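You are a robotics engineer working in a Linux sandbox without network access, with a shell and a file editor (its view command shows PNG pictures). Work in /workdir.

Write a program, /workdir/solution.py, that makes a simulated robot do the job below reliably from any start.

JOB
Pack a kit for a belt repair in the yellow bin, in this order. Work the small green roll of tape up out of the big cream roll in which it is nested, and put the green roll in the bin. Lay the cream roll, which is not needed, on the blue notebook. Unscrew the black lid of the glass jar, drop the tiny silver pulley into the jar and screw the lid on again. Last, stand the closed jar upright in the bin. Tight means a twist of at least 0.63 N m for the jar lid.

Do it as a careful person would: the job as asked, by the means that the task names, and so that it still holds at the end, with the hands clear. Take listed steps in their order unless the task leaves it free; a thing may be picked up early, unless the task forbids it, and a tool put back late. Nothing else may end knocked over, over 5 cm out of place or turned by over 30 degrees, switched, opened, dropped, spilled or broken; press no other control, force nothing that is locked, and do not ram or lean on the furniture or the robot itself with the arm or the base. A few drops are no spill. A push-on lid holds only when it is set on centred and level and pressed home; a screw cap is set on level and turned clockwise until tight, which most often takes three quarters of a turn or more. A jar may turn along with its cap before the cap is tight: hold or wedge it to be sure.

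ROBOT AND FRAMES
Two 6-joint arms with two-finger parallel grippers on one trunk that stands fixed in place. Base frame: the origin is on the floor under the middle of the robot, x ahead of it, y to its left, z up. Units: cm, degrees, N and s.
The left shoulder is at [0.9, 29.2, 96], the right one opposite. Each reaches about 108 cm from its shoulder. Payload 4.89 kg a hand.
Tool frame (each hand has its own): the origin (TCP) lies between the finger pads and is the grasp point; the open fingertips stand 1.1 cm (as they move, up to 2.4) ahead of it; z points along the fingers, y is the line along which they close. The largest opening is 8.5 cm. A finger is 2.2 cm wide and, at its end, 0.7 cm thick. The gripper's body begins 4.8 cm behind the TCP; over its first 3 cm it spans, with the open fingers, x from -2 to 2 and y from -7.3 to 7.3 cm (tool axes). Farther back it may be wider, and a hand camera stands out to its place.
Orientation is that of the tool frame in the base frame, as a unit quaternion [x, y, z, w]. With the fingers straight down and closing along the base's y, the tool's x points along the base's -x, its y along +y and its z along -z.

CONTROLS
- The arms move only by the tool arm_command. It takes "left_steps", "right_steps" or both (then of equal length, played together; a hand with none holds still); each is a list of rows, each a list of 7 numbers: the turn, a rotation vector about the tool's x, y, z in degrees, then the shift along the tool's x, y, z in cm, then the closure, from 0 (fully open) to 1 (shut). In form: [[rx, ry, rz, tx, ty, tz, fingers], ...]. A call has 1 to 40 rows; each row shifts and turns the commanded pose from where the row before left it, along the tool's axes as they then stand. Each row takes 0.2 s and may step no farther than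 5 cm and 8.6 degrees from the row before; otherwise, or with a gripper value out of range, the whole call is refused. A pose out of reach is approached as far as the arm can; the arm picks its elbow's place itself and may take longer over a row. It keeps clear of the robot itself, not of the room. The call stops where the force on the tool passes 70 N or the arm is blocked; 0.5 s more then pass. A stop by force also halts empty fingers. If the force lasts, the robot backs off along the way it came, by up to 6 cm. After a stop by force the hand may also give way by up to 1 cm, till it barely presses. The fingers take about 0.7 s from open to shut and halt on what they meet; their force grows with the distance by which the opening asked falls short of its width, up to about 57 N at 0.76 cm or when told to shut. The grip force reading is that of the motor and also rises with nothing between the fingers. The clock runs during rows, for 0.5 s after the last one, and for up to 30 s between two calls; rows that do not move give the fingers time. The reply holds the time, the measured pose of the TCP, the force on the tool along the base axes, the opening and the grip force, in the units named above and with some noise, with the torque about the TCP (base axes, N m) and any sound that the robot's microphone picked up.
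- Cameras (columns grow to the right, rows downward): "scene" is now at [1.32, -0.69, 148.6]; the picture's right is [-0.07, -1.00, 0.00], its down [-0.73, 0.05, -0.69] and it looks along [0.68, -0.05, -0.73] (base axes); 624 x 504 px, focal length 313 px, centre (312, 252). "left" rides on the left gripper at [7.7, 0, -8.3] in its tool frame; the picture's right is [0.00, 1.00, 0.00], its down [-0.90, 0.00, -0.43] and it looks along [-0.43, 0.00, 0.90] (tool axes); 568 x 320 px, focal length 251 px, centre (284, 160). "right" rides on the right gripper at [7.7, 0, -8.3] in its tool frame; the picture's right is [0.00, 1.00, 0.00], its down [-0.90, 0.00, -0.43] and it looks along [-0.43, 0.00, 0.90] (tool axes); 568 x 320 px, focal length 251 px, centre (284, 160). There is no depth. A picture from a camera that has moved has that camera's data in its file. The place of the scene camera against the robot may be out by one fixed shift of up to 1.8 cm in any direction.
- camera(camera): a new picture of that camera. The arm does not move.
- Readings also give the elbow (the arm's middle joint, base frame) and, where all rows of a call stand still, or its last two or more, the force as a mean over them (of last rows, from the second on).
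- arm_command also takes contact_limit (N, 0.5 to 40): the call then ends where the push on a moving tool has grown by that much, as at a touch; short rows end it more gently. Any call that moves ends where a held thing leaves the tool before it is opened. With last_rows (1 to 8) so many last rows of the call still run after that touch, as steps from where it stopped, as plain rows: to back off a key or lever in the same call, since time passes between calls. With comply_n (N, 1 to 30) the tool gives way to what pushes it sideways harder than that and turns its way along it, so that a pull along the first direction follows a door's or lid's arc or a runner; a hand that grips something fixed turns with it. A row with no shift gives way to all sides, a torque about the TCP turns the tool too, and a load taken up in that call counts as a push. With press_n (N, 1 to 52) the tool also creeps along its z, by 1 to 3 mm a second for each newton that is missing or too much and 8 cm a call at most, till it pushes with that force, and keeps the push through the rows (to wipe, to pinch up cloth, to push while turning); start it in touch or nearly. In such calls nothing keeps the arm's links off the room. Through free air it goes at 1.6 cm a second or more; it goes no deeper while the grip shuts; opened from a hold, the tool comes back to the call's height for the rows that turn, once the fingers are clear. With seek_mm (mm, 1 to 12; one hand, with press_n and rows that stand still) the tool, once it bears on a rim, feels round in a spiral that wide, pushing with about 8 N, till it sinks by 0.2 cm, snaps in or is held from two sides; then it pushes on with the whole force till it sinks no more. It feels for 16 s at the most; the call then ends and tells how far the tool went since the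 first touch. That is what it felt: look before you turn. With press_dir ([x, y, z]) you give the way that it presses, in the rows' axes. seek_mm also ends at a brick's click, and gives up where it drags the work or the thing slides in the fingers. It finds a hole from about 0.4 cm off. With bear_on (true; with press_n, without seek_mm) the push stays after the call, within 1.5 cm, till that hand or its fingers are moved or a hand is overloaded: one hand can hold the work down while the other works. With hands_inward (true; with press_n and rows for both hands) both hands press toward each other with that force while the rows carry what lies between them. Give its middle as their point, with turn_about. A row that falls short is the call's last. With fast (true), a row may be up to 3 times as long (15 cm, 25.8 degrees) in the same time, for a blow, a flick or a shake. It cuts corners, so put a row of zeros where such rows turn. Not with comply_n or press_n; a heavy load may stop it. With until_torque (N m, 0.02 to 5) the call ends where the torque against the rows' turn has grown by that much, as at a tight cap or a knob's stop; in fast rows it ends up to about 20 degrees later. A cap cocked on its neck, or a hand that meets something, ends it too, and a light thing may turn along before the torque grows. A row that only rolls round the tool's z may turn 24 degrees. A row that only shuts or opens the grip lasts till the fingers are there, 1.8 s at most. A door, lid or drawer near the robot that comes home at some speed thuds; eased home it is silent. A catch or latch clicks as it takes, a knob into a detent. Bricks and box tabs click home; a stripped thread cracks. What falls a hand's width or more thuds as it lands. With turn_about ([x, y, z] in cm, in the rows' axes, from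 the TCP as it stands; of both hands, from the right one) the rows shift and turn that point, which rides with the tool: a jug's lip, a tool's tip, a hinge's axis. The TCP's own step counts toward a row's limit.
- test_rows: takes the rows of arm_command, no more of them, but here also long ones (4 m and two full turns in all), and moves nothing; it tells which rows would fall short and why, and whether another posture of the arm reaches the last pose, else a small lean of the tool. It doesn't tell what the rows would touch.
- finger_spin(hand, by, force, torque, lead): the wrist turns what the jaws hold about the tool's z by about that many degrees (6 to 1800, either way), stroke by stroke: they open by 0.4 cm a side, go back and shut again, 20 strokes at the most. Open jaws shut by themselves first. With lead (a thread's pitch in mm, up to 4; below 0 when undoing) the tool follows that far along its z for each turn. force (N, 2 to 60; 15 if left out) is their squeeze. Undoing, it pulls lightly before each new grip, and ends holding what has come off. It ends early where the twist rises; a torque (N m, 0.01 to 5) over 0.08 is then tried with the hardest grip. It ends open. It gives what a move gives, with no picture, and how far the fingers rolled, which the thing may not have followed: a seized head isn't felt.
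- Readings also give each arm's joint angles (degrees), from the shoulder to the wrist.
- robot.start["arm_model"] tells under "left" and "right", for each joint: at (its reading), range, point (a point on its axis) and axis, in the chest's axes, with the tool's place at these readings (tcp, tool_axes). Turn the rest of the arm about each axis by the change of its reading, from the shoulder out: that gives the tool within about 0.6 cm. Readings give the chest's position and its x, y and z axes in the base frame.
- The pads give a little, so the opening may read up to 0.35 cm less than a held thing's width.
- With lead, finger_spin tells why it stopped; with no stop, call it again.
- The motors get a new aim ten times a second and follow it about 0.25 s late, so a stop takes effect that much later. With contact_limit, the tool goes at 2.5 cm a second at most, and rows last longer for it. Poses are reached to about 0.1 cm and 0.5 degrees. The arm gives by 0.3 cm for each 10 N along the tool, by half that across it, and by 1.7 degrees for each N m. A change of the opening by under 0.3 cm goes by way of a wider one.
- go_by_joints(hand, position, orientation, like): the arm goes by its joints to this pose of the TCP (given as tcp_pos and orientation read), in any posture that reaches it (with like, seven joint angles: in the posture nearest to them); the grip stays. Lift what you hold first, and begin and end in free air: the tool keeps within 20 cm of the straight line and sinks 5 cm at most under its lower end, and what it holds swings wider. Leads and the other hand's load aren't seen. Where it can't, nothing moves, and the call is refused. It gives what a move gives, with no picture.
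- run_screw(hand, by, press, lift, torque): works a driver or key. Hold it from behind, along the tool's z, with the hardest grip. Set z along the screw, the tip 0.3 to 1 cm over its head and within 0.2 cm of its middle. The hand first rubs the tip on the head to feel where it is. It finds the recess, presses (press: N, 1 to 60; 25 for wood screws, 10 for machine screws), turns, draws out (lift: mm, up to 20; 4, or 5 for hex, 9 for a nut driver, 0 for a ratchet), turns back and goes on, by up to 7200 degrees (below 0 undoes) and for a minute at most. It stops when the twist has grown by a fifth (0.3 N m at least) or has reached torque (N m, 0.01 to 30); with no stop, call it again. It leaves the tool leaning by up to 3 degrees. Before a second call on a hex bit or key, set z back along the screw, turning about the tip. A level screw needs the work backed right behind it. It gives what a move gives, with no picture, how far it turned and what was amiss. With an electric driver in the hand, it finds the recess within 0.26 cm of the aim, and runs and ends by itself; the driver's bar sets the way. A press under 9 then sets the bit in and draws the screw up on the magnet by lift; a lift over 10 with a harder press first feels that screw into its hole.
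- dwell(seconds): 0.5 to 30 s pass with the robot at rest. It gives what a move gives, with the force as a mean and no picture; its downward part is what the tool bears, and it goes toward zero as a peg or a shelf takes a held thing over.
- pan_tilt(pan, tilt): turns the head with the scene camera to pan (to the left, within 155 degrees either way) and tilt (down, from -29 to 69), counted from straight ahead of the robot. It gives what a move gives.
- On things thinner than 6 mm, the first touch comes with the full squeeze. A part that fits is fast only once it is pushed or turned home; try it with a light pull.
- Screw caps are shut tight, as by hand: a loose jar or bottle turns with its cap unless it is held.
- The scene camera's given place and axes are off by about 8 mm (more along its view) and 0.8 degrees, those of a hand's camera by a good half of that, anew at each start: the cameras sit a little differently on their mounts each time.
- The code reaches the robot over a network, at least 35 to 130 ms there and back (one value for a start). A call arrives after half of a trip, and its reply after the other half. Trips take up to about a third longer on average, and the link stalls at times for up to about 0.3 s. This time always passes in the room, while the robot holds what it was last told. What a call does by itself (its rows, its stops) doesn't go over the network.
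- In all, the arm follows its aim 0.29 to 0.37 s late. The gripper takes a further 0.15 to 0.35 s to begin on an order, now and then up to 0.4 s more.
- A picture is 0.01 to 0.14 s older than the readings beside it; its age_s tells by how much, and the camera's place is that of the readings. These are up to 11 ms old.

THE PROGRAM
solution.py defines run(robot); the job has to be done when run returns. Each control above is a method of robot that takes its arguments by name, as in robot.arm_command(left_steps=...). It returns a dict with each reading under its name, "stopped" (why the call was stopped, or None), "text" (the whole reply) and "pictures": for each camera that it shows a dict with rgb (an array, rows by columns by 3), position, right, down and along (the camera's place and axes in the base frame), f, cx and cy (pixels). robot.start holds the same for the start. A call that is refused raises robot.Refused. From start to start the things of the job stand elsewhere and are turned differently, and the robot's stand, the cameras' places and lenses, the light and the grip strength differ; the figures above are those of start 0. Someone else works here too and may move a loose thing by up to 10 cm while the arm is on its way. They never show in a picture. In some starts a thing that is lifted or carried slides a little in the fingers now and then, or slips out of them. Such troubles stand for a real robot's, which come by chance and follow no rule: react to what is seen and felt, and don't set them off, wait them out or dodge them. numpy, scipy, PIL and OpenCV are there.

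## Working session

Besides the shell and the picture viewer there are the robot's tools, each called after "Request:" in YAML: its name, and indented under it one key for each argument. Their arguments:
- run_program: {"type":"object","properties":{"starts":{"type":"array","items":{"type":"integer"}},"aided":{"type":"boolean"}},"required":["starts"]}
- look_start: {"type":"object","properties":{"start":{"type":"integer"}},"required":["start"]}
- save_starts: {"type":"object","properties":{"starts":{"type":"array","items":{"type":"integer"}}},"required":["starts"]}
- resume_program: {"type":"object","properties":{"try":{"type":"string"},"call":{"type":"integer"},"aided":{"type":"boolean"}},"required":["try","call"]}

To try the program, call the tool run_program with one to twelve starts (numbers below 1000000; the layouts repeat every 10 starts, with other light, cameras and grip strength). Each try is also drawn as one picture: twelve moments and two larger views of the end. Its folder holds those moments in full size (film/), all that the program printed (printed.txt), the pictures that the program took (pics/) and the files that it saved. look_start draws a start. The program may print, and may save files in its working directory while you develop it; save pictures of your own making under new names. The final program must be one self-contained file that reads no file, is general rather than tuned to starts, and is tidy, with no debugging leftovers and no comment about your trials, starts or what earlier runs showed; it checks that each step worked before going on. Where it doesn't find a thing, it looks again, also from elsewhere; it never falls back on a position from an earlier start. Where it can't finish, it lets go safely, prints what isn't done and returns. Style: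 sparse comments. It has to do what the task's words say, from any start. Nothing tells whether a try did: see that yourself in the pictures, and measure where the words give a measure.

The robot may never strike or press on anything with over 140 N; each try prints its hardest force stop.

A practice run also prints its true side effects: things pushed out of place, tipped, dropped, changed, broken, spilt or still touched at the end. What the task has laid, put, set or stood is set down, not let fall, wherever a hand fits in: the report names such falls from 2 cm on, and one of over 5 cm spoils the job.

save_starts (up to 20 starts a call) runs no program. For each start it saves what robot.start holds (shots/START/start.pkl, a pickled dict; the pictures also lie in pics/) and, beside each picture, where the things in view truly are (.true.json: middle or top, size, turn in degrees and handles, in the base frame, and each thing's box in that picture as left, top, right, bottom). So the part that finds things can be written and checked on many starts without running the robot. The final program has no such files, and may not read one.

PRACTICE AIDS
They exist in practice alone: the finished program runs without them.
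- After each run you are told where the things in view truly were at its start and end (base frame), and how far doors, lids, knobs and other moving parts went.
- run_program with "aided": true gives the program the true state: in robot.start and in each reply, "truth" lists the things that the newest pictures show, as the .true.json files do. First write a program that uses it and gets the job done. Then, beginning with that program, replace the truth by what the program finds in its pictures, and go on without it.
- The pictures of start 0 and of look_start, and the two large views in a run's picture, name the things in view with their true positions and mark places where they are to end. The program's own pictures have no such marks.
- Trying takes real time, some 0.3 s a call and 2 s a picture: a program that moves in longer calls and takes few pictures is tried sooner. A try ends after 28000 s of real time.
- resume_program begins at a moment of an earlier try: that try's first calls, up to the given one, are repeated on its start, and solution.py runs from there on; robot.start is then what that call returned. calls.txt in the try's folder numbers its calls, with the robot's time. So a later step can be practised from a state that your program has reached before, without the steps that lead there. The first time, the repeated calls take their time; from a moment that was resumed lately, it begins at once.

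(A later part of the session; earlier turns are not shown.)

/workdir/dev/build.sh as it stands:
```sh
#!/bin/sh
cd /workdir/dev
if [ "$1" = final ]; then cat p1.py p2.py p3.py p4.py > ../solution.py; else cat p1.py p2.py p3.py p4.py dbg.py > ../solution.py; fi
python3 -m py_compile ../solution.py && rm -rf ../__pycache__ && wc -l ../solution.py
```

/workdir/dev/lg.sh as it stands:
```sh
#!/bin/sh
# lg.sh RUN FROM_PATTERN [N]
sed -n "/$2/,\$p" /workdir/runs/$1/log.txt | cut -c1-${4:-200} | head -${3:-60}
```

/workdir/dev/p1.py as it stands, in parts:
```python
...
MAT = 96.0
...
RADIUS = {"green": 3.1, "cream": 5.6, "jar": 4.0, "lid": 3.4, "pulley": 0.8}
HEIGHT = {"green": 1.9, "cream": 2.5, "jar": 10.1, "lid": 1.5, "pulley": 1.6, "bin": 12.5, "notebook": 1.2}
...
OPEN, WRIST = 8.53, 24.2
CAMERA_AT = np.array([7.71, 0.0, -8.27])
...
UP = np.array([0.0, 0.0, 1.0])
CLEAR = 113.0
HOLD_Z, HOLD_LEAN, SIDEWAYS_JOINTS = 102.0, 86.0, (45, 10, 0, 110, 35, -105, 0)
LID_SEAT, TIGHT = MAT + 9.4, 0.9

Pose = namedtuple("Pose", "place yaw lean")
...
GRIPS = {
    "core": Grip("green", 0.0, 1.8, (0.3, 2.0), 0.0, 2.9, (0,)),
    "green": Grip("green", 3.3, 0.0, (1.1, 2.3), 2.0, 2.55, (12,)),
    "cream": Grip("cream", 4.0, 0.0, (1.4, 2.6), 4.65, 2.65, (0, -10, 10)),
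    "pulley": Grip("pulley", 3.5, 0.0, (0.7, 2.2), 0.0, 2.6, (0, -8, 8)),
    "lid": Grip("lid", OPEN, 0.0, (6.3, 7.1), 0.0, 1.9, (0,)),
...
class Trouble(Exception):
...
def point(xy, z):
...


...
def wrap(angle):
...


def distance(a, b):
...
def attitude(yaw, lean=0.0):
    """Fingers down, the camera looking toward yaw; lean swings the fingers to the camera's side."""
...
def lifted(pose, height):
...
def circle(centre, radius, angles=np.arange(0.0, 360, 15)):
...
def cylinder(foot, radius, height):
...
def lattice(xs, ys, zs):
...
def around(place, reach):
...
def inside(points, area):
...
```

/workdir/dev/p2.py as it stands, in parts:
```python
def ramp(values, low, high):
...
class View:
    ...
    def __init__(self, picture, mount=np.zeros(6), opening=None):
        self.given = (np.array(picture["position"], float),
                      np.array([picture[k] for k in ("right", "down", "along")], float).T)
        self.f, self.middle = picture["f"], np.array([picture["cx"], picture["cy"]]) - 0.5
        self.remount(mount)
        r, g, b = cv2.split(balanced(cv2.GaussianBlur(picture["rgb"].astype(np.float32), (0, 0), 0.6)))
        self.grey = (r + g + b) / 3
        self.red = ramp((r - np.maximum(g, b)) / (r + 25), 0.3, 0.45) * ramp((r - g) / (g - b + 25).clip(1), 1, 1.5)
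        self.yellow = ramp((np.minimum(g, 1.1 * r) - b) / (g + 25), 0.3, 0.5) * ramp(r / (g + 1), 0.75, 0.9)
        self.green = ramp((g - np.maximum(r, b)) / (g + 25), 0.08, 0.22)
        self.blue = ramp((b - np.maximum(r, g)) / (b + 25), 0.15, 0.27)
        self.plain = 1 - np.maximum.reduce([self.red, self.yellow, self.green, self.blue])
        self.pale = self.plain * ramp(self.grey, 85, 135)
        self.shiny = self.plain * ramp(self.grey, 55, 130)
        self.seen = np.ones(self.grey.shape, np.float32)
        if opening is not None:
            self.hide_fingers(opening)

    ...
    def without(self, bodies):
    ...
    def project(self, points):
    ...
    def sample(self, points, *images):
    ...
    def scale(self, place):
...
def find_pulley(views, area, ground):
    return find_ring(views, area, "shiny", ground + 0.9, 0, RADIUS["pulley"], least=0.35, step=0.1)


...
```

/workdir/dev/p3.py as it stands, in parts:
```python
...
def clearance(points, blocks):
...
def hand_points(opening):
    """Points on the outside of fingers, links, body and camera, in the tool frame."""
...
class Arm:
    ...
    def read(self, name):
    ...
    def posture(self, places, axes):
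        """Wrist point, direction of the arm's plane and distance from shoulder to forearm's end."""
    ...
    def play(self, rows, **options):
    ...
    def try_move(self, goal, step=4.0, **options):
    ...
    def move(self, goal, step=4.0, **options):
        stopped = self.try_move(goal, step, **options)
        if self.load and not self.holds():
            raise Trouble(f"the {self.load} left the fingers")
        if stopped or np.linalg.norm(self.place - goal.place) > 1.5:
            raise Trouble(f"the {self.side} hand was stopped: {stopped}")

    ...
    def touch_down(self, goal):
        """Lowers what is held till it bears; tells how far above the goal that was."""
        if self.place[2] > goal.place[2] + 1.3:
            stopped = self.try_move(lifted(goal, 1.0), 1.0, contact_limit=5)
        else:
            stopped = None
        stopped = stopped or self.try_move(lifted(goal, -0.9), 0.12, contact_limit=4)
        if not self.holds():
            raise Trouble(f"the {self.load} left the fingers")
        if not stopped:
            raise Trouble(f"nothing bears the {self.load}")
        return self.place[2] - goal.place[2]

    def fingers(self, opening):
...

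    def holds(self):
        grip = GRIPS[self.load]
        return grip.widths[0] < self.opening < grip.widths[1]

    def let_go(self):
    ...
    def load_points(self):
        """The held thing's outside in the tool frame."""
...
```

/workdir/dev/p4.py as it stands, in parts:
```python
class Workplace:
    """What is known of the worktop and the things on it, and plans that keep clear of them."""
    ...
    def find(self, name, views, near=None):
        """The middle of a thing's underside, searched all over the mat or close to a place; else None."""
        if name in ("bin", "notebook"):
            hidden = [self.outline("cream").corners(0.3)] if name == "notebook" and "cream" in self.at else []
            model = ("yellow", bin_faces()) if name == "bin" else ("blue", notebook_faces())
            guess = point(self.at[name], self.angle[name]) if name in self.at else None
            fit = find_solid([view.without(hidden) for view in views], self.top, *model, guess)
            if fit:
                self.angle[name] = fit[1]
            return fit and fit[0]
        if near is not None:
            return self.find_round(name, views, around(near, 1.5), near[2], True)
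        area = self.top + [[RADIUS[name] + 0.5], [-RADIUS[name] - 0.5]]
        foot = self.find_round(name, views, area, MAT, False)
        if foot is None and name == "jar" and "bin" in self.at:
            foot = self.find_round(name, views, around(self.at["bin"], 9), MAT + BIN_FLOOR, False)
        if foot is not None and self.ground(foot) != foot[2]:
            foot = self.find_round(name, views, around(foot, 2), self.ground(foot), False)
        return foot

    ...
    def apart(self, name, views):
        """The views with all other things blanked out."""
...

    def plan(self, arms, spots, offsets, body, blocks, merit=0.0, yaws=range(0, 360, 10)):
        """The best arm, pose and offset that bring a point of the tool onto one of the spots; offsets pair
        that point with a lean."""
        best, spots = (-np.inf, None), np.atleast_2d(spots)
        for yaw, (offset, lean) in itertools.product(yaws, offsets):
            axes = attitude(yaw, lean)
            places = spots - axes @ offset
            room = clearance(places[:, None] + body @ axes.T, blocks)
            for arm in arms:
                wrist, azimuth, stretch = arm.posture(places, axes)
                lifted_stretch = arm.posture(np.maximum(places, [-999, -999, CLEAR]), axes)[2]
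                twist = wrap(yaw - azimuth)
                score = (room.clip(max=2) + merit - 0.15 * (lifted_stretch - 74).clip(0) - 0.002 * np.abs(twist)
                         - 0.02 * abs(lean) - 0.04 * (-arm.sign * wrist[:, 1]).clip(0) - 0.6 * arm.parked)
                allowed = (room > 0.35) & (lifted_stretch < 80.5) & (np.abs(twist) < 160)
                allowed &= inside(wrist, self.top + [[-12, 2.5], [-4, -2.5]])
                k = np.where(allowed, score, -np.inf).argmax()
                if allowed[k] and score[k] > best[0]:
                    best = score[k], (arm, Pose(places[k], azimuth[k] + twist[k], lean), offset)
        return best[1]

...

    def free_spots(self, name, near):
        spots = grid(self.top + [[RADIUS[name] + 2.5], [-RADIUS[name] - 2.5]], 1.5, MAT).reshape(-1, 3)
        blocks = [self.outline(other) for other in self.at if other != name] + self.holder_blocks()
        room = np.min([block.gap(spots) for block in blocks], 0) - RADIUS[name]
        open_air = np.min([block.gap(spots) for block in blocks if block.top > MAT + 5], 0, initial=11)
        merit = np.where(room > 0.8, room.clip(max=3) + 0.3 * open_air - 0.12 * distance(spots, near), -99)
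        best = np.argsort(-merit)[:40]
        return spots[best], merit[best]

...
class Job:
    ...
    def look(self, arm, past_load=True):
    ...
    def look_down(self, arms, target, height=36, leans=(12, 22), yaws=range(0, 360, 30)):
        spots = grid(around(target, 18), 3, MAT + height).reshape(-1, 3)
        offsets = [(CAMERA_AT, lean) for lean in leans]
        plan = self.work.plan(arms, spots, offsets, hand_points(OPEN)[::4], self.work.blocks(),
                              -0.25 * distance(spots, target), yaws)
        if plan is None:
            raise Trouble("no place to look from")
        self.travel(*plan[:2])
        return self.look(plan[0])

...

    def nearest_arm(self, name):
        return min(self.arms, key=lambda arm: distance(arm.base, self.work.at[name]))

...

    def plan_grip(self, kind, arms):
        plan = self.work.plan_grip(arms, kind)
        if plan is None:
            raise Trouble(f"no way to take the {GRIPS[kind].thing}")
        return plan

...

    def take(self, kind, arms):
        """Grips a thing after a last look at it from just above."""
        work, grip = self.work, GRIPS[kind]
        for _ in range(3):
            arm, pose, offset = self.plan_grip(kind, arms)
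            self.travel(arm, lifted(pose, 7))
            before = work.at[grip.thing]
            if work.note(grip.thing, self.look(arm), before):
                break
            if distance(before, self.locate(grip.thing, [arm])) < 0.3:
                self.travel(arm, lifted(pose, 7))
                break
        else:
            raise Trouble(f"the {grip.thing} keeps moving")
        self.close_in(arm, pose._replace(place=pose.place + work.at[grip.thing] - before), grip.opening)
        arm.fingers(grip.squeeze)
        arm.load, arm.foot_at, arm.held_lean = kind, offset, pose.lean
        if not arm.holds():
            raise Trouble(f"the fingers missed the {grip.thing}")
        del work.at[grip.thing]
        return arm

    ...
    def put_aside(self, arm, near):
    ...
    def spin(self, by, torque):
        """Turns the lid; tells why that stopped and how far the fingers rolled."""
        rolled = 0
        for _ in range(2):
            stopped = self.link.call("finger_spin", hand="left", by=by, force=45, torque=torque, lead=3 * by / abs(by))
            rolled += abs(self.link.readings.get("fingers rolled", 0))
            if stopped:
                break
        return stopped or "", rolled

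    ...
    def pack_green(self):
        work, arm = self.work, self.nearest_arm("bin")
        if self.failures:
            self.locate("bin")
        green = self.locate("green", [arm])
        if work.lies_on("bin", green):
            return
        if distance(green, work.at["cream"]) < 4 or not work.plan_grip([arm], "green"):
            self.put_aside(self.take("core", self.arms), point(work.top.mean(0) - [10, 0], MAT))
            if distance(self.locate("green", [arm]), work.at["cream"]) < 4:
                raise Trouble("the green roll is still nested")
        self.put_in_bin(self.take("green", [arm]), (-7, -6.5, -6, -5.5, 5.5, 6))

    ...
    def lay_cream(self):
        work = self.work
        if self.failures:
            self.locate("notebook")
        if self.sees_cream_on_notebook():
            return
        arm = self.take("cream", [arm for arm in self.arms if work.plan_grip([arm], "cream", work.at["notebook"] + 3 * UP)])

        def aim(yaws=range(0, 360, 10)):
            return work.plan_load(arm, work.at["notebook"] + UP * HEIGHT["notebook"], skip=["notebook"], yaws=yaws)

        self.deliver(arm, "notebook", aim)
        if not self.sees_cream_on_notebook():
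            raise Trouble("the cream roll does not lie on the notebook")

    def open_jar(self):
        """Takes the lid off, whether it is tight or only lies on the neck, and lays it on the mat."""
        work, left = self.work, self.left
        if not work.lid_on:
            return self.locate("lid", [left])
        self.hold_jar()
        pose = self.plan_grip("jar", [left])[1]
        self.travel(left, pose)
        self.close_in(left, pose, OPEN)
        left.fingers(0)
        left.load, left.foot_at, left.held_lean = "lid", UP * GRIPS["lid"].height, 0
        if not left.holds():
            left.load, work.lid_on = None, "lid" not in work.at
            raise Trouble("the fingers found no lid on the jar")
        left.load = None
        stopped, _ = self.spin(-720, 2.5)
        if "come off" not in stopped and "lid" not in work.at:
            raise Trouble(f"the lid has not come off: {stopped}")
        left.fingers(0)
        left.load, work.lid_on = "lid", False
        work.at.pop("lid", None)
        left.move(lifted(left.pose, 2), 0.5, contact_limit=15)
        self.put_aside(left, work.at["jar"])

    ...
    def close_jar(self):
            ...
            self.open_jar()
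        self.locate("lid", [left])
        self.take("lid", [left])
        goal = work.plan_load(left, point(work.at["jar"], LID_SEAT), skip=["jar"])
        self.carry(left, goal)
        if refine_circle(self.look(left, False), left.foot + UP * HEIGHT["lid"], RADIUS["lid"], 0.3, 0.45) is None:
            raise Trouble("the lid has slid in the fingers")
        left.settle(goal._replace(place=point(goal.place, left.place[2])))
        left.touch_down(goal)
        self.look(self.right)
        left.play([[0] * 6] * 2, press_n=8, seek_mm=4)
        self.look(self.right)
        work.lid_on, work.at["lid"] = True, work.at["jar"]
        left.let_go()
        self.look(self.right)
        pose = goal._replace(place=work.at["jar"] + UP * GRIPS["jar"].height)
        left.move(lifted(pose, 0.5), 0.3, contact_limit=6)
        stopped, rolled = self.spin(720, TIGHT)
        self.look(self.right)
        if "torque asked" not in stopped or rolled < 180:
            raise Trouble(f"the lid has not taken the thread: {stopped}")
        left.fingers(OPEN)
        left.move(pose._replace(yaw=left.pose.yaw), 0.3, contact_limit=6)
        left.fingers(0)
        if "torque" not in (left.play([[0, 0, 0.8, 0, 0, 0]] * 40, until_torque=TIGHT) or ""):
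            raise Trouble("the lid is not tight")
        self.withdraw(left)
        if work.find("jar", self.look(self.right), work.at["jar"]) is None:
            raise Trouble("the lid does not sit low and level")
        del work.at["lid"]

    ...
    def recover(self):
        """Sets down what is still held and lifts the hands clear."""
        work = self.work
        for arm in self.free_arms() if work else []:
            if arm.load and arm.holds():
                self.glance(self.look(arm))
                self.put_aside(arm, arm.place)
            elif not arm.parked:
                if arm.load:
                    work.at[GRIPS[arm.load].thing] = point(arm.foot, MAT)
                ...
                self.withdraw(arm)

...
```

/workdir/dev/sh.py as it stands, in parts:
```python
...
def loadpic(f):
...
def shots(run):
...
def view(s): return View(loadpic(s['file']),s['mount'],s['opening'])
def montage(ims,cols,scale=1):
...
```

```bash
cd /workdir; for s in 30 32 33 34 35; do echo == $s; grep '!!!' runs/014_start$s/log.txt; sed -n '/close_jar>touch_down/,/pack_jar/p' runs/014_start$s/log.txt | grep -v PIC | grep 'lid \[\|spin\|close_jar l\|touch\|find jar' | cut -c1-330; done
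```

```text
== 30
      find cream  [45.05  3.95 96.  ] err [ 0.05 -1.05] !!! 
      find bin  [ 54.45 -19.41  96.  ] err [ 0.85 -1.01] !!! 
      find bin  [ 54.43 -19.52  96.  ] err [ 0.83 -1.12] !!! 
164 432s close_jar>touch_down l [ 45.06  21.98 108.16] F [0.5, -0.1, -0.2] w 6.76 g 44.6  
165 436s close_jar>touch_down l [ 45.08  21.94 106.81] F [-0.8, -0.8, 1.3] w 6.76 g 44.0 stopped in row 16 (left hand): touch 
      lid [45.0, 21.9, 105.7] [104.9, 106.5] tilt 0 yaw 22.0 jar [45.0, 22.0, 100.9] -157.0
167 454s close_jar l [ 44.97  21.72 106.81] F [2.8, 4.3, 6.2] w 6.76 g 44.5  {'the left tool went since the first touch': [-0.17, -0.23, 0.01]}
      lid [44.9, 21.7, 105.7] [104.9, 106.5] tilt 0 yaw 20.0 jar [44.9, 21.8, 100.9] -158.0
      lid [45.0, 21.9, 105.7] [104.9, 106.5] tilt 0 yaw 20.0 jar [45.0, 21.9, 100.9] -157.0
171 458s close_jar l [ 44.79  21.79 106.6 ] F [1.1, 0.0, 0.2] w 8.53 g 0.0  
172 489s close_jar>spin l [ 44.95  21.83 106.49] F [-0.3, -0.3, -0.9] w 8.29 g 0.1 the twist at the wrist rose to the torque asked for {'fingers rolled': 246.0, 'strokes': 4}
      lid [44.9, 21.9, 105.4] [104.6, 106.2] tilt 0 yaw 107.0 jar [44.8, 21.9, 100.9] -165.0
175 492s close_jar l [ 45.04  22.02 106.46] F [0.5, -0.3, 0.5] w 8.29 g 0.1  
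177 496s close_jar l [ 44.96  21.85 106.57] F [-0.8, -0.4, 0.4] w 6.72 g 44.8 stopped in row 6 (left hand): the torque grew by the amount asked 
      lid [44.9, 21.9, 105.4] [104.6, 106.2] tilt 0 yaw 106.0 jar [44.9, 21.9, 100.9] -167.0
      find jar near [44.97 21.84 96.  ] err [ 0.07 -0.06] 
== 32
178 464s close_jar>touch_down l [ 44.49   0.02 108.41] F [-0.3, 0.7, -0.5] w 6.78 g 43.5  
179 468s close_jar>touch_down l [ 44.54   0.04 106.83] F [-0.5, -0.2, 0.4] w 6.78 g 44.0 stopped in row 16 (left hand): touch 
      lid [44.6, 0.0, 105.7] [104.9, 106.5] tilt 0 yaw 87.0 jar [44.6, 0.0, 100.9] -115.0
181 486s close_jar l [ 44.57  -0.06 106.83] F [-4.7, 5.5, 6.4] w 6.78 g 43.3  {'the left tool went since the first touch': [0.06, -0.09, 0.0]}
      lid [44.7, 0.0, 105.7] [104.9, 106.5] tilt 0 yaw 86.0 jar [44.6, 0.0, 100.9] -116.0
      lid [44.6, 0.0, 105.7] [104.9, 106.5] tilt 0 yaw 86.0 jar [44.6, 0.0, 100.9] -115.0
185 490s close_jar l [ 44.76  -0.04 106.57] F [-0.2, 0.3, -0.1] w 8.48 g 0.1  
186 520s close_jar>spin l [ 44.64   0.01 106.44] F [-0.5, 0.0, -1.0] w 8.36 g 0.0 the twist at the wrist rose to the torque asked for {'fingers rolled': 251.0, 'strokes': 4}
      lid [44.6, 0.0, 105.4] [104.6, 106.2] tilt 0 yaw 172.0 jar [44.5, 0.0, 100.9] -125.0
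189 523s close_jar l [ 44.61   0.02 106.42] F [0.4, 0.4, 0.1] w 8.36 g 0.1  
191 527s close_jar l [ 44.6   -0.02 106.42] F [1.0, -0.2, 0.0] w 6.67 g 43.3 stopped in row 6 (left hand): the torque grew by the amount asked 
      lid [44.5, 0.0, 105.4] [104.6, 106.2] tilt 0 yaw 170.0 jar [44.5, 0.0, 100.9] -126.0
      find jar near [44.48  0.11 96.  ] err [-0.02  0.11] 
== 33
181 457s close_jar>touch_down l [ 50.    18.08 108.27] F [-0.1, 0.4, 0.9] w 6.69 g 59.8  
182 460s close_jar>touch_down l [ 50.    17.97 107.69] F [-0.2, -0.7, 1.0] w 6.69 g 60.1 stopped in row 9 (left hand): touch 
      lid [50.1, 18.0, 106.5] [105.8, 107.3] tilt 0 yaw -36.0 jar [50.1, 18.1, 100.9] 145.0
184 478s close_jar l [ 49.61  18.04 106.88] F [9.8, 0.7, 8.3] w 6.69 g 59.7  {'the left tool went since the first touch': [-0.41, 0.01, 0.03]}
      lid [49.7, 18.0, 105.7] [104.9, 106.5] tilt 1 yaw -35.0 jar [49.8, 18.0, 100.9] 145.0
      lid [50.1, 18.0, 105.7] [104.9, 106.5] tilt 0 yaw -35.0 jar [50.1, 18.1, 100.9] 144.0
188 482s close_jar l [ 49.45  17.9  106.55] F [0.4, 0.0, 0.5] w 8.52 g 0.1  
189 512s close_jar>spin l [ 50.15  18.13 106.52] F [-0.6, 0.3, 0.2] w 8.18 g 0.1 the twist at the wrist rose to the torque asked for {'fingers rolled': 251.0, 'strokes': 4}
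      lid [50.2, 18.1, 105.4] [104.6, 106.2] tilt 1 yaw 50.0 jar [50.1, 18.1, 100.9] 135.0
192 515s close_jar l [ 50.05  17.98 106.5 ] F [0.3, -0.1, -0.2] w 8.54 g 0.0  
194 519s close_jar l [ 50.11  18.05 106.58] F [-0.2, -0.1, -0.6] w 6.79 g 61.8 stopped in row 5 (left hand): the torque grew by the amount asked 
      lid [50.1, 18.1, 105.4] [104.6, 106.2] tilt 0 yaw 48.0 jar [50.1, 18.1, 100.9] 134.0
      find jar near [50.11 18.12 96.  ] err [0.01 0.02] 
== 34
      find bin  [ 68.07 -10.08  96.  ] err [ 1.67 -0.28] !!! 
171 426s close_jar>touch_down l [ 44.75  21.   108.28] F [0.4, -0.3, 0.4] w 6.79 g 57.3  
172 430s close_jar>touch_down l [ 44.82  21.17 106.83] F [0.8, 0.4, 1.0] w 6.79 g 57.4 stopped in row 16 (left hand): touch 
      lid [44.8, 21.2, 105.7] [104.9, 106.5] tilt 0 yaw 164.0 jar [44.8, 21.2, 100.9] -6.0
174 447s close_jar l [ 44.7   21.55 106.87] F [1.5, -13.2, 7.7] w 6.79 g 57.5  {'the left tool went since the first touch': [-0.12, 0.39, 0.02]}
      lid [44.7, 21.5, 105.7] [104.9, 106.5] tilt 1 yaw 163.0 jar [44.7, 21.5, 100.9] -6.0
      lid [44.8, 21.2, 105.7] [104.9, 106.5] tilt 0 yaw 163.0 jar [44.8, 21.2, 100.9] -6.0
178 452s close_jar l [ 44.65  21.69 106.52] F [0.3, -0.1, -1.1] w 8.52 g 0.0  
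179 482s close_jar>spin l [ 44.82  21.14 106.67] F [0.1, -0.7, 0.2] w 8.36 g 0.0 the twist at the wrist rose to the torque asked for {'fingers rolled': 257.0, 'strokes': 4}
      lid [44.8, 21.2, 105.4] [104.7, 106.2] tilt 0 yaw -104.0 jar [44.8, 21.2, 100.9] -6.0
182 485s close_jar l [ 44.82  21.13 106.43] F [0.4, 0.1, -0.2] w 8.36 g 0.1  
184 489s close_jar l [ 44.83  21.11 106.48] F [0.4, 0.1, -0.3] w 6.75 g 57.3 stopped in row 6 (left hand): the torque grew by the amount asked 
      lid [44.8, 21.1, 105.4] [104.7, 106.2] tilt 0 yaw -106.0 jar [44.8, 21.1, 100.9] -8.0
      find jar near [44.78 21.13 96.  ] err [-0.02  0.03] 
== 35
      find cream  [66.05 -5.05 96.  ] err [0.65 1.05] !!! 
177 465s close_jar>touch_down l [ 55.99  12.54 108.28] F [-0.1, -0.2, -0.3] w 6.8 g 47.8  
178 467s close_jar>touch_down l [ 55.9   12.52 107.64] F [-0.7, 0.1, 1.5] w 6.8 g 47.6 stopped in row 9 (left hand): touch 
      lid [55.9, 12.5, 106.5] [105.8, 107.3] tilt 0 yaw -149.0 jar [55.8, 12.4, 100.9] 44.0
180 471s close_jar l [ 55.86  12.44 106.82] F [-0.5, 0.5, 1.8] w 6.8 g 47.4 stopped in row 2 (left hand): it sank and bears again, or is held from two sides {'the left tool went since the first touch': [-0.06, -0.06, -0.8]}
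      lid [55.8, 12.5, 105.7] [104.9, 106.5] tilt 0 yaw -150.0 jar [55.8, 12.5, 100.9] 44.0
      lid [55.8, 12.5, 105.7] [104.9, 106.5] tilt 0 yaw -150.0 jar [55.8, 12.5, 100.9] 44.0
184 474s close_jar l [ 55.93  12.5  106.93] F [0.0, 0.1, 1.4] w 8.47 g 0.0  
185 504s close_jar>spin l [ 55.81  12.38 106.77] F [0.2, 0.7, 0.1] w 8.36 g 0.1 the twist at the wrist rose to the torque asked for {'fingers rolled': 258.0, 'strokes': 4}
      lid [55.8, 12.4, 105.4] [104.6, 106.1] tilt 0 yaw -61.0 jar [55.8, 12.4, 100.9] 44.0
188 507s close_jar l [ 56.03  12.54 106.44] F [0.2, -0.1, 0.0] w 8.36 g 0.0  
190 511s close_jar l [ 55.95  12.42 106.57] F [-0.9, 0.2, -0.2] w 6.78 g 47.4 stopped in row 6 (left hand): the torque grew by the amount asked 
      lid [55.9, 12.5, 105.4] [104.6, 106.2] tilt 0 yaw -62.0 jar [55.9, 12.5, 100.9] 42.0
      find jar near [56.05 12.51 96.  ] err [0.15 0.01] 
```

```bash
cd /workdir; grep -B12 -A14 TROUBLE runs/014_start34/log.txt | cut -c1-200;  grep -B8 -A3 TROUBLE runs/014_start30/log.txt | cut -c1-200
```

```text
58 134s pack_green>take>close_in>feel_to r [ 45.03   1.61 101.29] F [0.1, -0.2, -0.1] w 3.32 g 0.1  
59 136s pack_green>take>close_in>settle r [ 45.01   1.72 101.3 ] F [0.5, 0.3, -0.2] w 3.32 g 0.0  
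60 139s pack_green>take>close_in r [44.98  1.79 98.8 ] F [0.1, 0.5, 0.7] w 3.32 g 0.1  
61 140s pack_green>take>fingers r [44.98  1.79 98.81] F [-0.8, 0.4, 0.1] w 1.72 g 57.6  
62 144s pack_green>put_in_bin>deliver>carry>rise r [ 44.92   1.73 112.41] F [-0.5, 0.6, -0.6] w 1.72 g 57.9  
63 147s pack_green>put_in_bin>deliver>carry r [ 62.83  -6.39 112.58] F [-0.5, 0.9, 0.3] w 1.72 g 57.9  
64 149s pack_green>put_in_bin>deliver>watch>park l [ 30.73  33.78 136.11] F [0.1, 0.3, 0.1] w 8.53 g 0.1  
65 pack_green>put_in_bin>deliver>watch PIC right
66 pack_green>put_in_bin>deliver>watch PIC left
      find bin  [66.27 -9.78 96.  ] err [-0.13  0.02] 
67 151s pack_green>put_in_bin>deliver>carry r [ 62.49  -6.2  112.63] F [0.0, -0.1, -0.8] w 1.72 g 58.3  
68 155s pack_green>put_in_bin>deliver>set_down>touch_down r [ 62.42  -6.27 106.21] F [-0.3, -0.4, 0.2] w 0.03 g 44.3 stopped in row 9 (right hand): the held thing left the tool {'heard': 'thud'}
TROUBLE the green left the fingers
69 156s recover>withdraw>let_go>fingers r [ 62.43  -6.27 106.2 ] F [0.4, 0.2, -0.1] w 3.27 g 0.1  
70 158s recover>withdraw>rise r [ 62.45  -6.28 113.  ] F [-0.2, 0.1, 0.0] w 3.27 g 0.0  
71 160s recover>withdraw>fingers r [ 62.44  -6.28 113.  ] F [0.3, -0.1, -0.4] w 8.52 g 0.0  
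72 164s pack_green>locate>look_down>travel r [ 66.3  -15.53 122.31] F [-0.1, 0.2, 0.3] w 8.52 g 0.0  
73 pack_green>locate>look_down PIC right
      find notebook  None  [74.8, 20.5, 96.6]
      find cream  None  [52.0, 13.5, 97.2]
      find jar  None  [52.4, 33.1, 100.9]
      find bin  [66.43 -9.97 96.  ] err [ 0.03 -0.17] 
74 167s pack_green>locate>look_down>travel r [ 61.86 -10.12 122.37] F [0.3, -1.2, -0.2] w 8.52 g 0.2  
75 pack_green>locate>look_down PIC right
      find bin  [66.24 -9.74 96.  ] err [-0.16  0.06] 
      find notebook  None  [74.8, 20.5, 96.6]
      find cream  None  [52.0, 13.5, 97.2]
--
146 373s drop_pulley>take>close_in>feel_to l [ 60.9   15.04 101.18] F [-0.5, -0.1, -0.2] w 3.48 g 0.1  
147 376s drop_pulley>take>close_in l [60.88 15.01 98.62] F [-0.2, 0.3, -0.2] w 3.48 g 0.1  
148 378s drop_pulley>take>fingers l [60.88 15.01 98.62] F [0.1, -0.1, 0.9] w 1.61 g 58.4  
149 380s drop_pulley>carry>rise l [ 60.88  14.96 109.9 ] F [0.7, -0.6, -0.1] w 1.61 g 57.7  
150 383s drop_pulley>carry l [ 44.93  21.17 109.9 ] F [0.1, -0.2, 0.2] w 1.61 g 57.9  
151 386s drop_pulley>feel_to l [ 44.75  21.08 105.37] F [-0.9, -0.9, 0.2] w 1.61 g 58.2  
152 388s drop_pulley>withdraw>let_go>fingers l [ 44.75  21.08 105.37] F [-0.5, 0.3, 0.1] w 2.25 g 0.1  
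153 390s drop_pulley>withdraw>rise l [ 44.75  21.05 113.  ] F [-0.2, 0.1, 0.3] w 2.25 g 0.1  
154 392s drop_pulley>withdraw>fingers l [ 44.75  21.05 113.01] F [-0.4, 0.8, 0.0] w 8.53 g 0.1  
155 394s drop_pulley>sees_pulley_in_jar>look_down>travel>rise l [ 44.71  21.06 116.98] F [0.8, 0.0, 0.5] w 8.53 g 0.0  
156 396s drop_pulley>sees_pulley_in_jar>look_down>travel l [ 50.64  21.07 117.07] F [0.4, -0.7, 0.0] w 8.53 g 0.1  
157 drop_pulley>sees_pulley_in_jar>look_down PIC left
TROUBLE the pulley is not seen in the jar
158 397s recover>withdraw>let_go>fingers l [ 50.64  21.07 117.08] F [-0.1, -0.7, -0.2] w 8.53 g 0.1  
159 399s drop_pulley>sees_pulley_in_jar>look_down>travel l [ 50.65  21.05 116.99] F [-0.7, 0.7, 0.0] w 8.53 g 0.1  
160 drop_pulley>sees_pulley_in_jar>look_down PIC left
161 402s close_jar>locate>look_down>travel l [ 64.28  27.96 122.24] F [-0.7, -1.3, -0.3] w 8.53 g 0.1  
162 close_jar>locate>look_down PIC left
      lid [59.3, 25.0, 96.7] [96.0, 97.5] tilt 0 yaw 154.0 jar [44.8, 21.1, 100.9] -6.0
      find bin  [ 66.37 -10.22  96.  ] err [-0.03 -0.42] 
      find notebook  [74.61 21.01 96.  ] err [-0.19  0.51] 
      find cream  [74.6 21.2 97.2] err [-0.1  0.1] 
      find lid  [59.21 25.03 96.  ] err [-0.09  0.03] 
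163 406s close_jar>take>travel l [ 59.18  25.09 116.95] F [0.5, -0.5, 0.3] w 8.53 g 0.1  
164 close_jar>take PIC left
      lid [59.3, 25.0, 96.7] [96.0, 97.5] tilt 0 yaw 154.0 jar [44.8, 21.1, 100.9] -6.0
      find lid near [59.18 24.96 96.  ] err [-0.12 -0.04] 
      find cream near [45.1  4.9 96. ] err [ 0.1 -0.1] 
64 147s lay_cream>take>close_in>fingers r [ 44.24   0.42 112.92] F [-0.5, -0.1, 0.8] w 4.02 g 0.0  
65 154s lay_cream>take>close_in>feel_to r [ 44.42   0.41 101.31] F [0.6, 0.3, 0.1] w 4.02 g 0.0  
66 155s lay_cream>take>close_in>settle r [ 44.17   0.23 101.13] F [-0.2, -0.2, 0.1] w 4.02 g 0.0  
67 157s lay_cream>take>close_in>settle r [ 44.22   0.44 101.15] F [-1.8, 0.3, -0.2] w 4.02 g 0.1  
68 159s lay_cream>take>close_in>settle r [ 44.39   0.26 101.15] F [0.2, -0.5, 1.0] w 4.02 g 0.1  
69 162s lay_cream>take>close_in r [44.33  0.36 98.63] F [-0.2, 0.4, -0.1] w 4.02 g 0.1  
70 164s lay_cream>take>fingers r [44.33  0.36 98.64] F [-1.0, -0.7, 0.6] w 1.83 g 44.9  
TROUBLE no way to put down the cream
71 recover PIC right
      find bin  None  [53.6, -18.4, 102.2]
      find notebook  None  [72.2, 12.7, 96.6]
```

```bash
cd /workdir/dev && cat > t17.py <<'E'
from sh import *
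_peak=peak; last=[0]
def peak2(score,points,area,least):
    s=np.where(inside(points, area), np.nan_to_num(score, nan=-1.0), -1); last[0]=s.max(); return _peak(score,points,area,-9)
import sh; sh.peak=peak2
ims=[]
for run in sys.argv[1].split(','):
  for d in sorted(glob.glob('/workdir/runs/'+run)):
    for s in shots(d.split('/')[-1]):
        if 'sees_pulley' not in s['where']: continue
        v=view(s); c=s['at']['jar']; p=find_pulley([v],around(c,3),MAT+.4)
        t=np.array(s['T']['belt pulley']['centre']); a=last[0]
        g=v.sample(circle(point(p,97.3),np.array([[.5],[1.8]])),v.grey)[0].mean(1)
        v2=v.without([cylinder(point(t,96.4),1.0,1.6)]); find_pulley([v2],around(c,3),MAT+.4)
        print(d[-7:],s['n'],p-t,'%.2f'%a,'false %.2f'%last[0],g)
        im=loadpic(s['file'])['rgb']
        m=v.project(point(c,102)); h=int(6*v.scale(point(c,104))); k=250/(2*h)
        ims.append(cv2.warpAffine(im,np.array([[k,0,125-k*m[0]],[0,k,125-k*m[1]]]),(250,250),flags=cv2.INTER_CUBIC))
montage(ims,6)
E
python3 t17.py '014_*'
```

```text
start30 152 [-0.01  0.01  0.1 ] 0.39 false 0.02 [88.96 26.32]
start32 147 [-0.08  0.16  0.1 ] 0.72 false 0.20 [121.18  29.95]
start33 168 [-0.11  0.09  0.1 ] 0.43 false 0.05 [95.78 28.29]
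start34 157 [-0.09 -0.02  0.1 ] 0.32 false 0.01 [82.3  29.02]
start34 160 [-0.09 -0.02  0.1 ] 0.36 false 0.02 [86.8  30.28]
start35 165 [-0.02  0.04  0.1 ] 0.71 false 0.01 [120.73  39.56]
```

View /workdir/v/m.png

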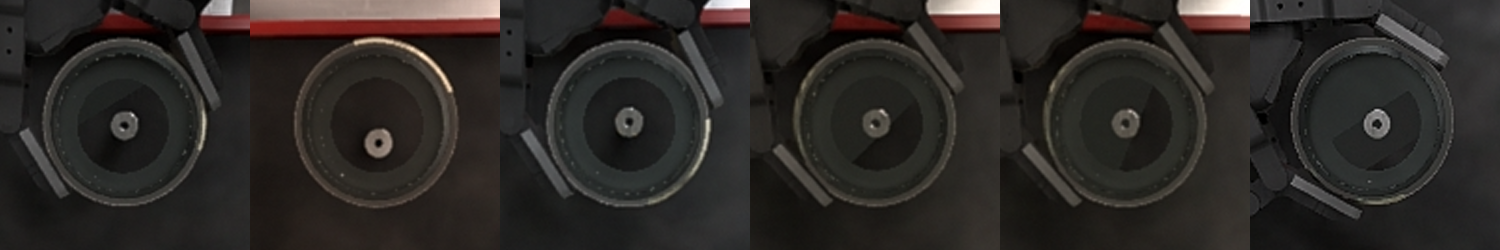

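```bash
cd /workdir/dev && cat > t18.py <<'E'
from sh import *
_peak=peak; last=[0]
def peak2(score,points,area,least):
    s=np.where(inside(points, area), np.nan_to_num(score, nan=-1.0), -1); last[0]=s.max(); return _peak(score,points,area,-9)
import sh; sh.peak=peak2
def variants(v):
    d=np.percentile(v.grey,25)
    return [v.shiny, v.plain*ramp(v.grey/(d+10),1.3,2.4), v.plain*ramp(v.grey/(d+10),1.4,2.7), v.plain*ramp(v.grey/(d+5),1.5,2.8)]
for d in sorted(glob.glob('/workdir/runs/014*')+glob.glob('/workdir/runs/013*')):
    S=shots(d.split('/')[-1])
    G=[[s for s in S if 'take_stock' in s['where']]]+[[s] for s in S if re.search('drop_pulley>(locate|take|sees)',s['where'])]
    for g in G:
        s=g[-1]; V=[view(x) for x in g]; t=np.array(s['T']['belt pulley']['centre'])
        W=Workplace(s['top']); W.at={k:np.array([*s['T'][n]['centre'][:2],96 if k!='cream' else s['T'][n]['centre'][2]-1.2]) for k,n in (('jar','wash jar'),('cream','masking tape'),('green','insulating tape'))}
        for k in('bin','notebook'):
            ss=[x for x in S if k in x['at']][0]; W.at[k]=ss['at'][k]; W.angle[k]=ss['angle'][k]
        jar='sees' in s['where']
        if not jar: V=W.apart('pulley',V)
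        area=around(W.at['jar'],2.6) if jar else around(t,1.5) if 'take>' in s['where'] else s['top']+[[1.3],[-1.3]]
        out=[]; vs=[variants(v) for v in V]
        for k in range(4):
            for v,x in zip(V,vs): v.shiny=x[k]
            p=find_pulley(V,around(t,.6),MAT); a=last[0]
            q=find_pulley([v.without([cylinder(point(t,96),1.1,1.8)]) for v in V],area,MAT); out.append('%.2f/%.2f'%(a,last[0]))
        print(d[-11:],s['where'][:22].ljust(22),'%3d'%np.percentile(V[0].grey,25),*out,(p-t)[:2],q[:2])
E
python3 t18.py
```

```text
013_start31 take_stock>look_down    31 0.83/0.10 0.82/0.00 0.77/0.00 0.79/0.00 [0.1 0.4] [72.4 13. ]
013_start31 drop_pulley>locate>loo  25 0.95/0.00 0.98/0.00 0.98/0.00 0.98/0.00 [-0.   0.1] [57.5 16.6]
013_start31 drop_pulley>take>reach  30 0.65/0.00 0.93/0.00 0.85/0.00 0.91/0.00 [-0.1  0. ] [67.8 20.3]
013_start32 take_stock>look_down    27 0.88/0.54 0.92/0.50 0.89/0.54 0.91/0.50 [-0.2  0.1] [38.5 27.1]
013_start32 drop_pulley>locate>loo  37 0.88/0.06 0.91/0.06 0.87/0.05 0.89/0.06 [-0.1  0.1] [40.9 32.9]
013_start32 drop_pulley>take>reach  35 0.84/0.00 0.92/0.00 0.88/0.00 0.91/0.00 [0.2 0.1] [ 42.4 -13.3]
014_start30 take_stock>look_down    28 0.77/0.41 0.93/0.51 0.88/0.51 0.92/0.51 [ 0. -0.] [37.6 25.2]
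014_start30 drop_pulley>locate>loo  23 0.52/0.10 0.90/0.38 0.86/0.28 0.90/0.39 [ 0. -0.] [57.8 23.3]
014_start30 drop_pulley>take        25 0.43/0.17 0.90/0.40 0.81/0.33 0.90/0.40 [ 0.1 -0.1] [45.4 17.2]
014_start30 drop_pulley>sees_pulle  23 0.40/0.00 0.87/0.00 0.78/0.00 0.87/-0.00 [0. 0.] [43.6 21.6]
014_start32 take_stock>look_down    28 0.66/0.64 0.83/0.68 0.75/0.67 0.81/0.68 [-0.2  0.1] [ 38.1 -26.7]
014_start32 drop_pulley>locate>loo  32 0.83/0.02 0.91/0.03 0.87/0.03 0.90/0.03 [-0.1  0.1] [41.  32.9]
014_start32 drop_pulley>take        30 0.66/0.00 0.92/0.00 0.87/0.00 0.92/0.00 [0.2 0.1] [50.1 -2.2]
014_start32 drop_pulley>sees_pulle  30 0.72/0.00 0.88/0.00 0.85/0.00 0.88/0.00 [0.  0.1] [43.2 -1.3]
014_start33 take_stock>look_down    34 0.80/0.30 0.86/0.29 0.82/0.33 0.85/0.31 [-0.   0.2] [44.1 33.9]
014_start33 drop_pulley>locate>loo  32 0.89/0.40 0.93/0.54 0.91/0.47 0.93/0.53 [-0.1  0.1] [47.  12.9]
014_start33 drop_pulley>take        32 0.84/0.29 0.96/0.48 0.93/0.37 0.96/0.45 [ 0.1 -0. ] [59.6 26.4]
014_start33 drop_pulley>sees_pulle  30 0.44/0.00 0.74/0.00 0.57/0.00 0.71/0.00 [-0.1  0.1] [48.7 17.4]
014_start34 take_stock>look_down    33 0.76/0.50 0.84/0.52 0.80/0.51 0.83/0.52 [-0.1  0.2] [39.  31.4]
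014_start34 drop_pulley>locate>loo  26 0.84/0.14 0.93/0.38 0.91/0.27 0.93/0.37 [ 0.  -0.1] [59.  27.6]
014_start34 drop_pulley>take        25 0.52/0.21 0.92/0.51 0.86/0.40 0.92/0.50 [ 0.1 -0.1] [56.7 25.6]
014_start34 drop_pulley>sees_pulle  26 0.32/0.00 0.71/0.00 0.55/0.00 0.70/0.00 [-0.1  0. ] [44.7 19.7]
014_start34 drop_pulley>sees_pulle  27 0.37/0.00 0.74/0.00 0.58/0.00 0.72/0.00 [-0.1  0. ] [43.7 20.1]
014_start35 take_stock>look_down    32 0.83/0.03 0.90/0.03 0.86/0.02 0.89/0.02 [ 0.1 -0. ] [56.3 -8.7]
014_start35 drop_pulley>locate>loo  27 0.90/0.48 0.93/0.47 0.93/0.47 0.93/0.47 [-0. -0.] [69.5 15.6]
014_start35 drop_pulley>take        38 0.88/0.41 0.96/0.50 0.86/0.41 0.94/0.47 [ 0.1 -0.1] [68.2 19.2]
014_start35 drop_pulley>sees_pulle  30 0.72/0.00 0.86/0.00 0.83/0.00 0.86/0.00 [ 0. -0.] [54.3 12. ]
```

```bash
cd /workdir/dev && cat > ed.py <<'E'
def sub(path, pairs):
    p=open(path).read()
    for a,b in pairs:
        assert p.count(a)==1,(path,a,p.count(a))
        p=p.replace(a,b)
    open(path,'w').write(p)
E
python3 - <<'E'
from ed import sub
sub('p1.py',[("MAT + 9.4, 0.9","MAT + 8.9, 0.9"),("2.9, (0,)),","2.9, (0, -8, 8)),"),("2.6, (0, -8, 8)),","2.6, (0, -8, 8, -16, 16)),")])
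sub('p2.py',[("ramp(self.grey, 55, 130)","ramp(self.grey / (np.percentile(self.grey, 25) + 10), 1.3, 2.4)"),("least=0.35, step=0.1)","least=0.55, step=0.1)")])
p=open('p4.py').read()
a=p.index("    def plan(self, arms"); b=p.index("    def free_spots")
p=p[:a]+'''    def plan(self, ways, spots, body, blocks, merit=0.0, yaws=range(0, 360, 10)):
        """The best arm, pose and offset that bring a point of the tool onto one of the spots.
        Each way is an arm, that point's offset and a lean."""
        best, spots = (-np.inf, None), np.atleast_2d(spots)
        for yaw, (arm, offset, lean) in itertools.product(yaws, ways):
            axes = attitude(yaw, lean)
            places = spots - axes @ offset
            room = clearance(places[:, None] + body @ axes.T, blocks)
            wrist, azimuth, _ = arm.posture(places, axes)
            stretch = arm.posture(np.maximum(places, [-999, -999, CLEAR]), axes)[2]
            twist = wrap(yaw - azimuth)
            score = (room.clip(max=2) + merit - 0.15 * (stretch - 74).clip(0) - 0.002 * np.abs(twist)
                     - 0.04 * abs(lean) - 0.04 * (-arm.sign * wrist[:, 1]).clip(0) - 0.6 * arm.parked)
            allowed = (room > 0.35) & (stretch < 80.5) & (np.abs(twist) < 160)
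            allowed &= inside(wrist, self.top + [[-12, 2.5], [-4, -2.5]])
            k = np.where(allowed, score, -np.inf).argmax()
            if allowed[k] and score[k] > best[0]:
                best = score[k], (arm, Pose(places[k], azimuth[k] + twist[k], lean), offset)
        return best[1]

    def plan_grip(self, arms, kind, goal=None):
        """With a goal, only such grips count as can also put the thing down there."""
        grip, ways = GRIPS[kind], []
        body, blocks = hand_points(grip.opening), self.blocks(grip.thing, *["cream"] * (kind == "core"))
        for arm, lean, aside in itertools.product(arms, grip.leans, {-grip.aside, grip.aside}):
            slant = np.sin(np.radians(lean))
            way = arm, attitude(0, lean).T @ [-1.7 * slant, aside, -grip.height - 1.1 * abs(slant)], lean
            if goal is None or self.plan([way], goal, body, blocks):
                ways.append(way)
        return self.plan(ways, self.at[grip.thing], body, blocks)

    def plan_load(self, arm, spots, merit=0.0, skip=(), yaws=range(0, 360, 10)):
        grip = GRIPS[arm.load]
        body = np.vstack([hand_points(max(grip.opening, arm.opening)), arm.load_points()])
        plan = self.plan([(arm, arm.foot_at, arm.held_lean)], spots, body, self.blocks(grip.thing, *skip), merit, yaws)
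        if plan is None:
            raise Trouble(f"no way to put down the {grip.thing}")
        return plan[1]

'''+p[b:]
open('p4.py','w').write(p)
sub('p4.py',[
("area = self.top + [[RADIUS[name] + 0.5], [-RADIUS[name] - 0.5]]","area = self.top + [[RADIUS[name] + 1], [-RADIUS[name] - 1]]"),
('''        offsets = [(CAMERA_AT, lean) for lean in leans]
        plan = self.work.plan(arms, spots, offsets, hand_points(OPEN)[::4], self.work.blocks(),
                              -0.25 * distance(spots, target), yaws)
''','''        ways = [(arm, CAMERA_AT, lean) for arm in arms for lean in leans]
        plan = self.work.plan(ways, spots, hand_points(OPEN)[::4], self.work.blocks(), -0.25 * distance(spots, target), yaws)
'''),
('''    def plan_grip(self, kind, arms):
        plan = self.work.plan_grip(arms, kind)
''','''    def plan_grip(self, kind, arms, goal=None):
        plan = self.work.plan_grip(arms, kind, goal)
'''),
("def take(self, kind, arms):","def take(self, kind, arms, goal=None):"),
("arm, pose, offset = self.plan_grip(kind, arms)","arm, pose, offset = self.plan_grip(kind, arms, goal)"),
('''        arm = self.take("cream", [arm for arm in self.arms if work.plan_grip([arm], "cream", work.at["notebook"] + 3 * UP)])

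        def aim(yaws=range(0, 360, 10)):
            return work.plan_load(arm, work.at["notebook"] + UP * HEIGHT["notebook"], skip=["notebook"], yaws=yaws)
''','''        goal = work.at["notebook"] + UP * HEIGHT["notebook"]
        if not work.plan_grip(self.arms, "cream", goal):
            self.put_aside(self.take("cream", self.arms), self.middle())
        arm = self.take("cream", self.arms, goal)

        def aim(yaws=range(0, 360, 10)):
            shifts = lattice((-1, -0.5, 0, 0.5, 1), (-1, -0.5, 0, 0.5, 1), (HEIGHT["notebook"],))
            return work.plan_load(arm, work.at["notebook"] + shifts, -distance(shifts, UP), ["notebook"], yaws)
'''),
('point(work.top.mean(0) - [10, 0], MAT))\n','self.middle())\n'),
('''    def nearest_arm(self, name):''','''    def middle(self):
        """A place that both hands reach."""
        return point(self.work.top.mean(0) - [10, 0], MAT)

    def nearest_arm(self, name):'''),
('''        stopped, _ = self.spin(-720, 2.5)
        if "come off" not in stopped and "lid" not in work.at:
            raise Trouble(f"the lid has not come off: {stopped}")
        left.fingers(0)
        left.load, work.lid_on = "lid", False
        work.at.pop("lid", None)
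        left.move(lifted(left.pose, 2), 0.5, contact_limit=15)
''','''        self.spin(-720, 2.5)
        left.fingers(0)
        if left.try_move(lifted(left.pose, 1.5), 0.3, contact_limit=12) and left.holds_as("lid"):
            raise Trouble("the lid has not come off")
        left.load, work.lid_on = "lid", False
        work.at.pop("lid", None)
'''),
('''        left.load, left.foot_at, left.held_lean = "lid", UP * GRIPS["lid"].height, 0
        if not left.holds():
            left.load, work.lid_on = None, "lid" not in work.at
            raise Trouble("the fingers found no lid on the jar")
        left.load = None
''','''        if not left.holds("lid"):
            work.lid_on = "lid" not in work.at
            raise Trouble("the fingers found no lid on the jar")
'''),
('left.holds_as("lid")','left.holds("lid")'),
('''left.load, work.lid_on = "lid", False
''','''left.load, left.foot_at, left.held_lean, work.lid_on = "lid", UP * GRIPS["lid"].height, 0, False
'''),
('''        """Turns the lid; tells why that stopped and how far the fingers rolled."""''','''        """Turns the lid till it is off or tight; tells how far the fingers rolled."""'''),
('return stopped or "", rolled','return rolled'),
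('''        left.touch_down(goal)
        self.look(self.right)
        left.play([[0] * 6] * 2, press_n=8, seek_mm=4)
        self.look(self.right)
        work.lid_on, work.at["lid"] = True, work.at["jar"]
        left.let_go()
        self.look(self.right)
        pose = goal._replace(place=work.at["jar"] + UP * GRIPS["jar"].height)
        left.move(lifted(pose, 0.5), 0.3, contact_limit=6)
        stopped, rolled = self.spin(720, TIGHT)
        self.look(self.right)
        if "torque asked" not in stopped or rolled < 180:
            raise Trouble(f"the lid has not taken the thread: {stopped}")
        left.fingers(OPEN)
        left.move(pose._replace(yaw=left.pose.yaw), 0.3, contact_limit=6)
        left.fingers(0)
''','''        if left.touch_down(goal) > 0.4:
            left.play([[0] * 6] * 2, press_n=7, seek_mm=3)
        work.lid_on, work.at["lid"] = True, work.at["jar"]
        left.let_go()
        left.move(goal._replace(place=work.at["jar"] + UP * (GRIPS["jar"].height + 0.3)), 0.3, contact_limit=6)
        if self.spin(720, TIGHT) < 150:
            raise Trouble("the lid has not taken the thread")
        left.fingers(0)
'''),
("if not arm.holds():\n            raise Trouble(f\"the fingers missed","if not arm.holds(kind):\n            raise Trouble(f\"the fingers missed"),
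("if arm.load and arm.holds():","if arm.load and arm.holds(arm.load):"),
])
sub('p3.py',[('''    def holds(self):
        grip = GRIPS[self.load]
        return grip.widths[0] < self.opening < grip.widths[1]
''','''    def holds(self, kind):
        least, most = GRIPS[kind].widths
        return least < self.opening < most

    def check_load(self):
        if self.load and not self.holds(self.load):
            raise Trouble(f"the {GRIPS[self.load].thing} left the fingers")
'''),
('''        if self.load and not self.holds():
            raise Trouble(f"the {self.load} left the fingers")
        if stopped or''','''        self.check_load()
        if stopped or'''),
('''        if not self.holds():
            raise Trouble(f"the {self.load} left the fingers")
''','''        self.check_load()
'''),('f"nothing bears the {self.load}"','f"nothing bears the {GRIPS[self.load].thing}"')])
E
./build.sh
cat > mv.py <<'E'
from sh import *
# true movements of the things between the program's pictures
for d in sorted(sum((glob.glob('/workdir/runs/'+r) for r in sys.argv[1].split(',')),[])):
    S=shots(d.split('/')[-1]); P={}
    for s in S:
        for n in (sys.argv[2].split(',') if len(sys.argv)>2 else ('parts bin','notebook')):
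            if n in s['T']:
                c=np.array(s['T'][n]['centre'])
                if n in P and np.abs(c-P[n][0]).max()>.15: print(d[-7:],n,P[n][0],'->',c,'tilt',s['T'][n]['tilt'],'between',P[n][1],s['n'],s['where'][:50])
                if n not in P or np.abs(c-P[n][0]).max()>.15: P[n]=[c,s['n']]
                P[n][1]=s['n']
E
python3 mv.py '014*'
```

```text
1244 ../solution.py
start32 parts bin [ 57.  -23.8 102.2] -> [ 57.  -24.  102.2] tilt 0 between 49 57 pack_green>put_in_bin>locate>look_down
```

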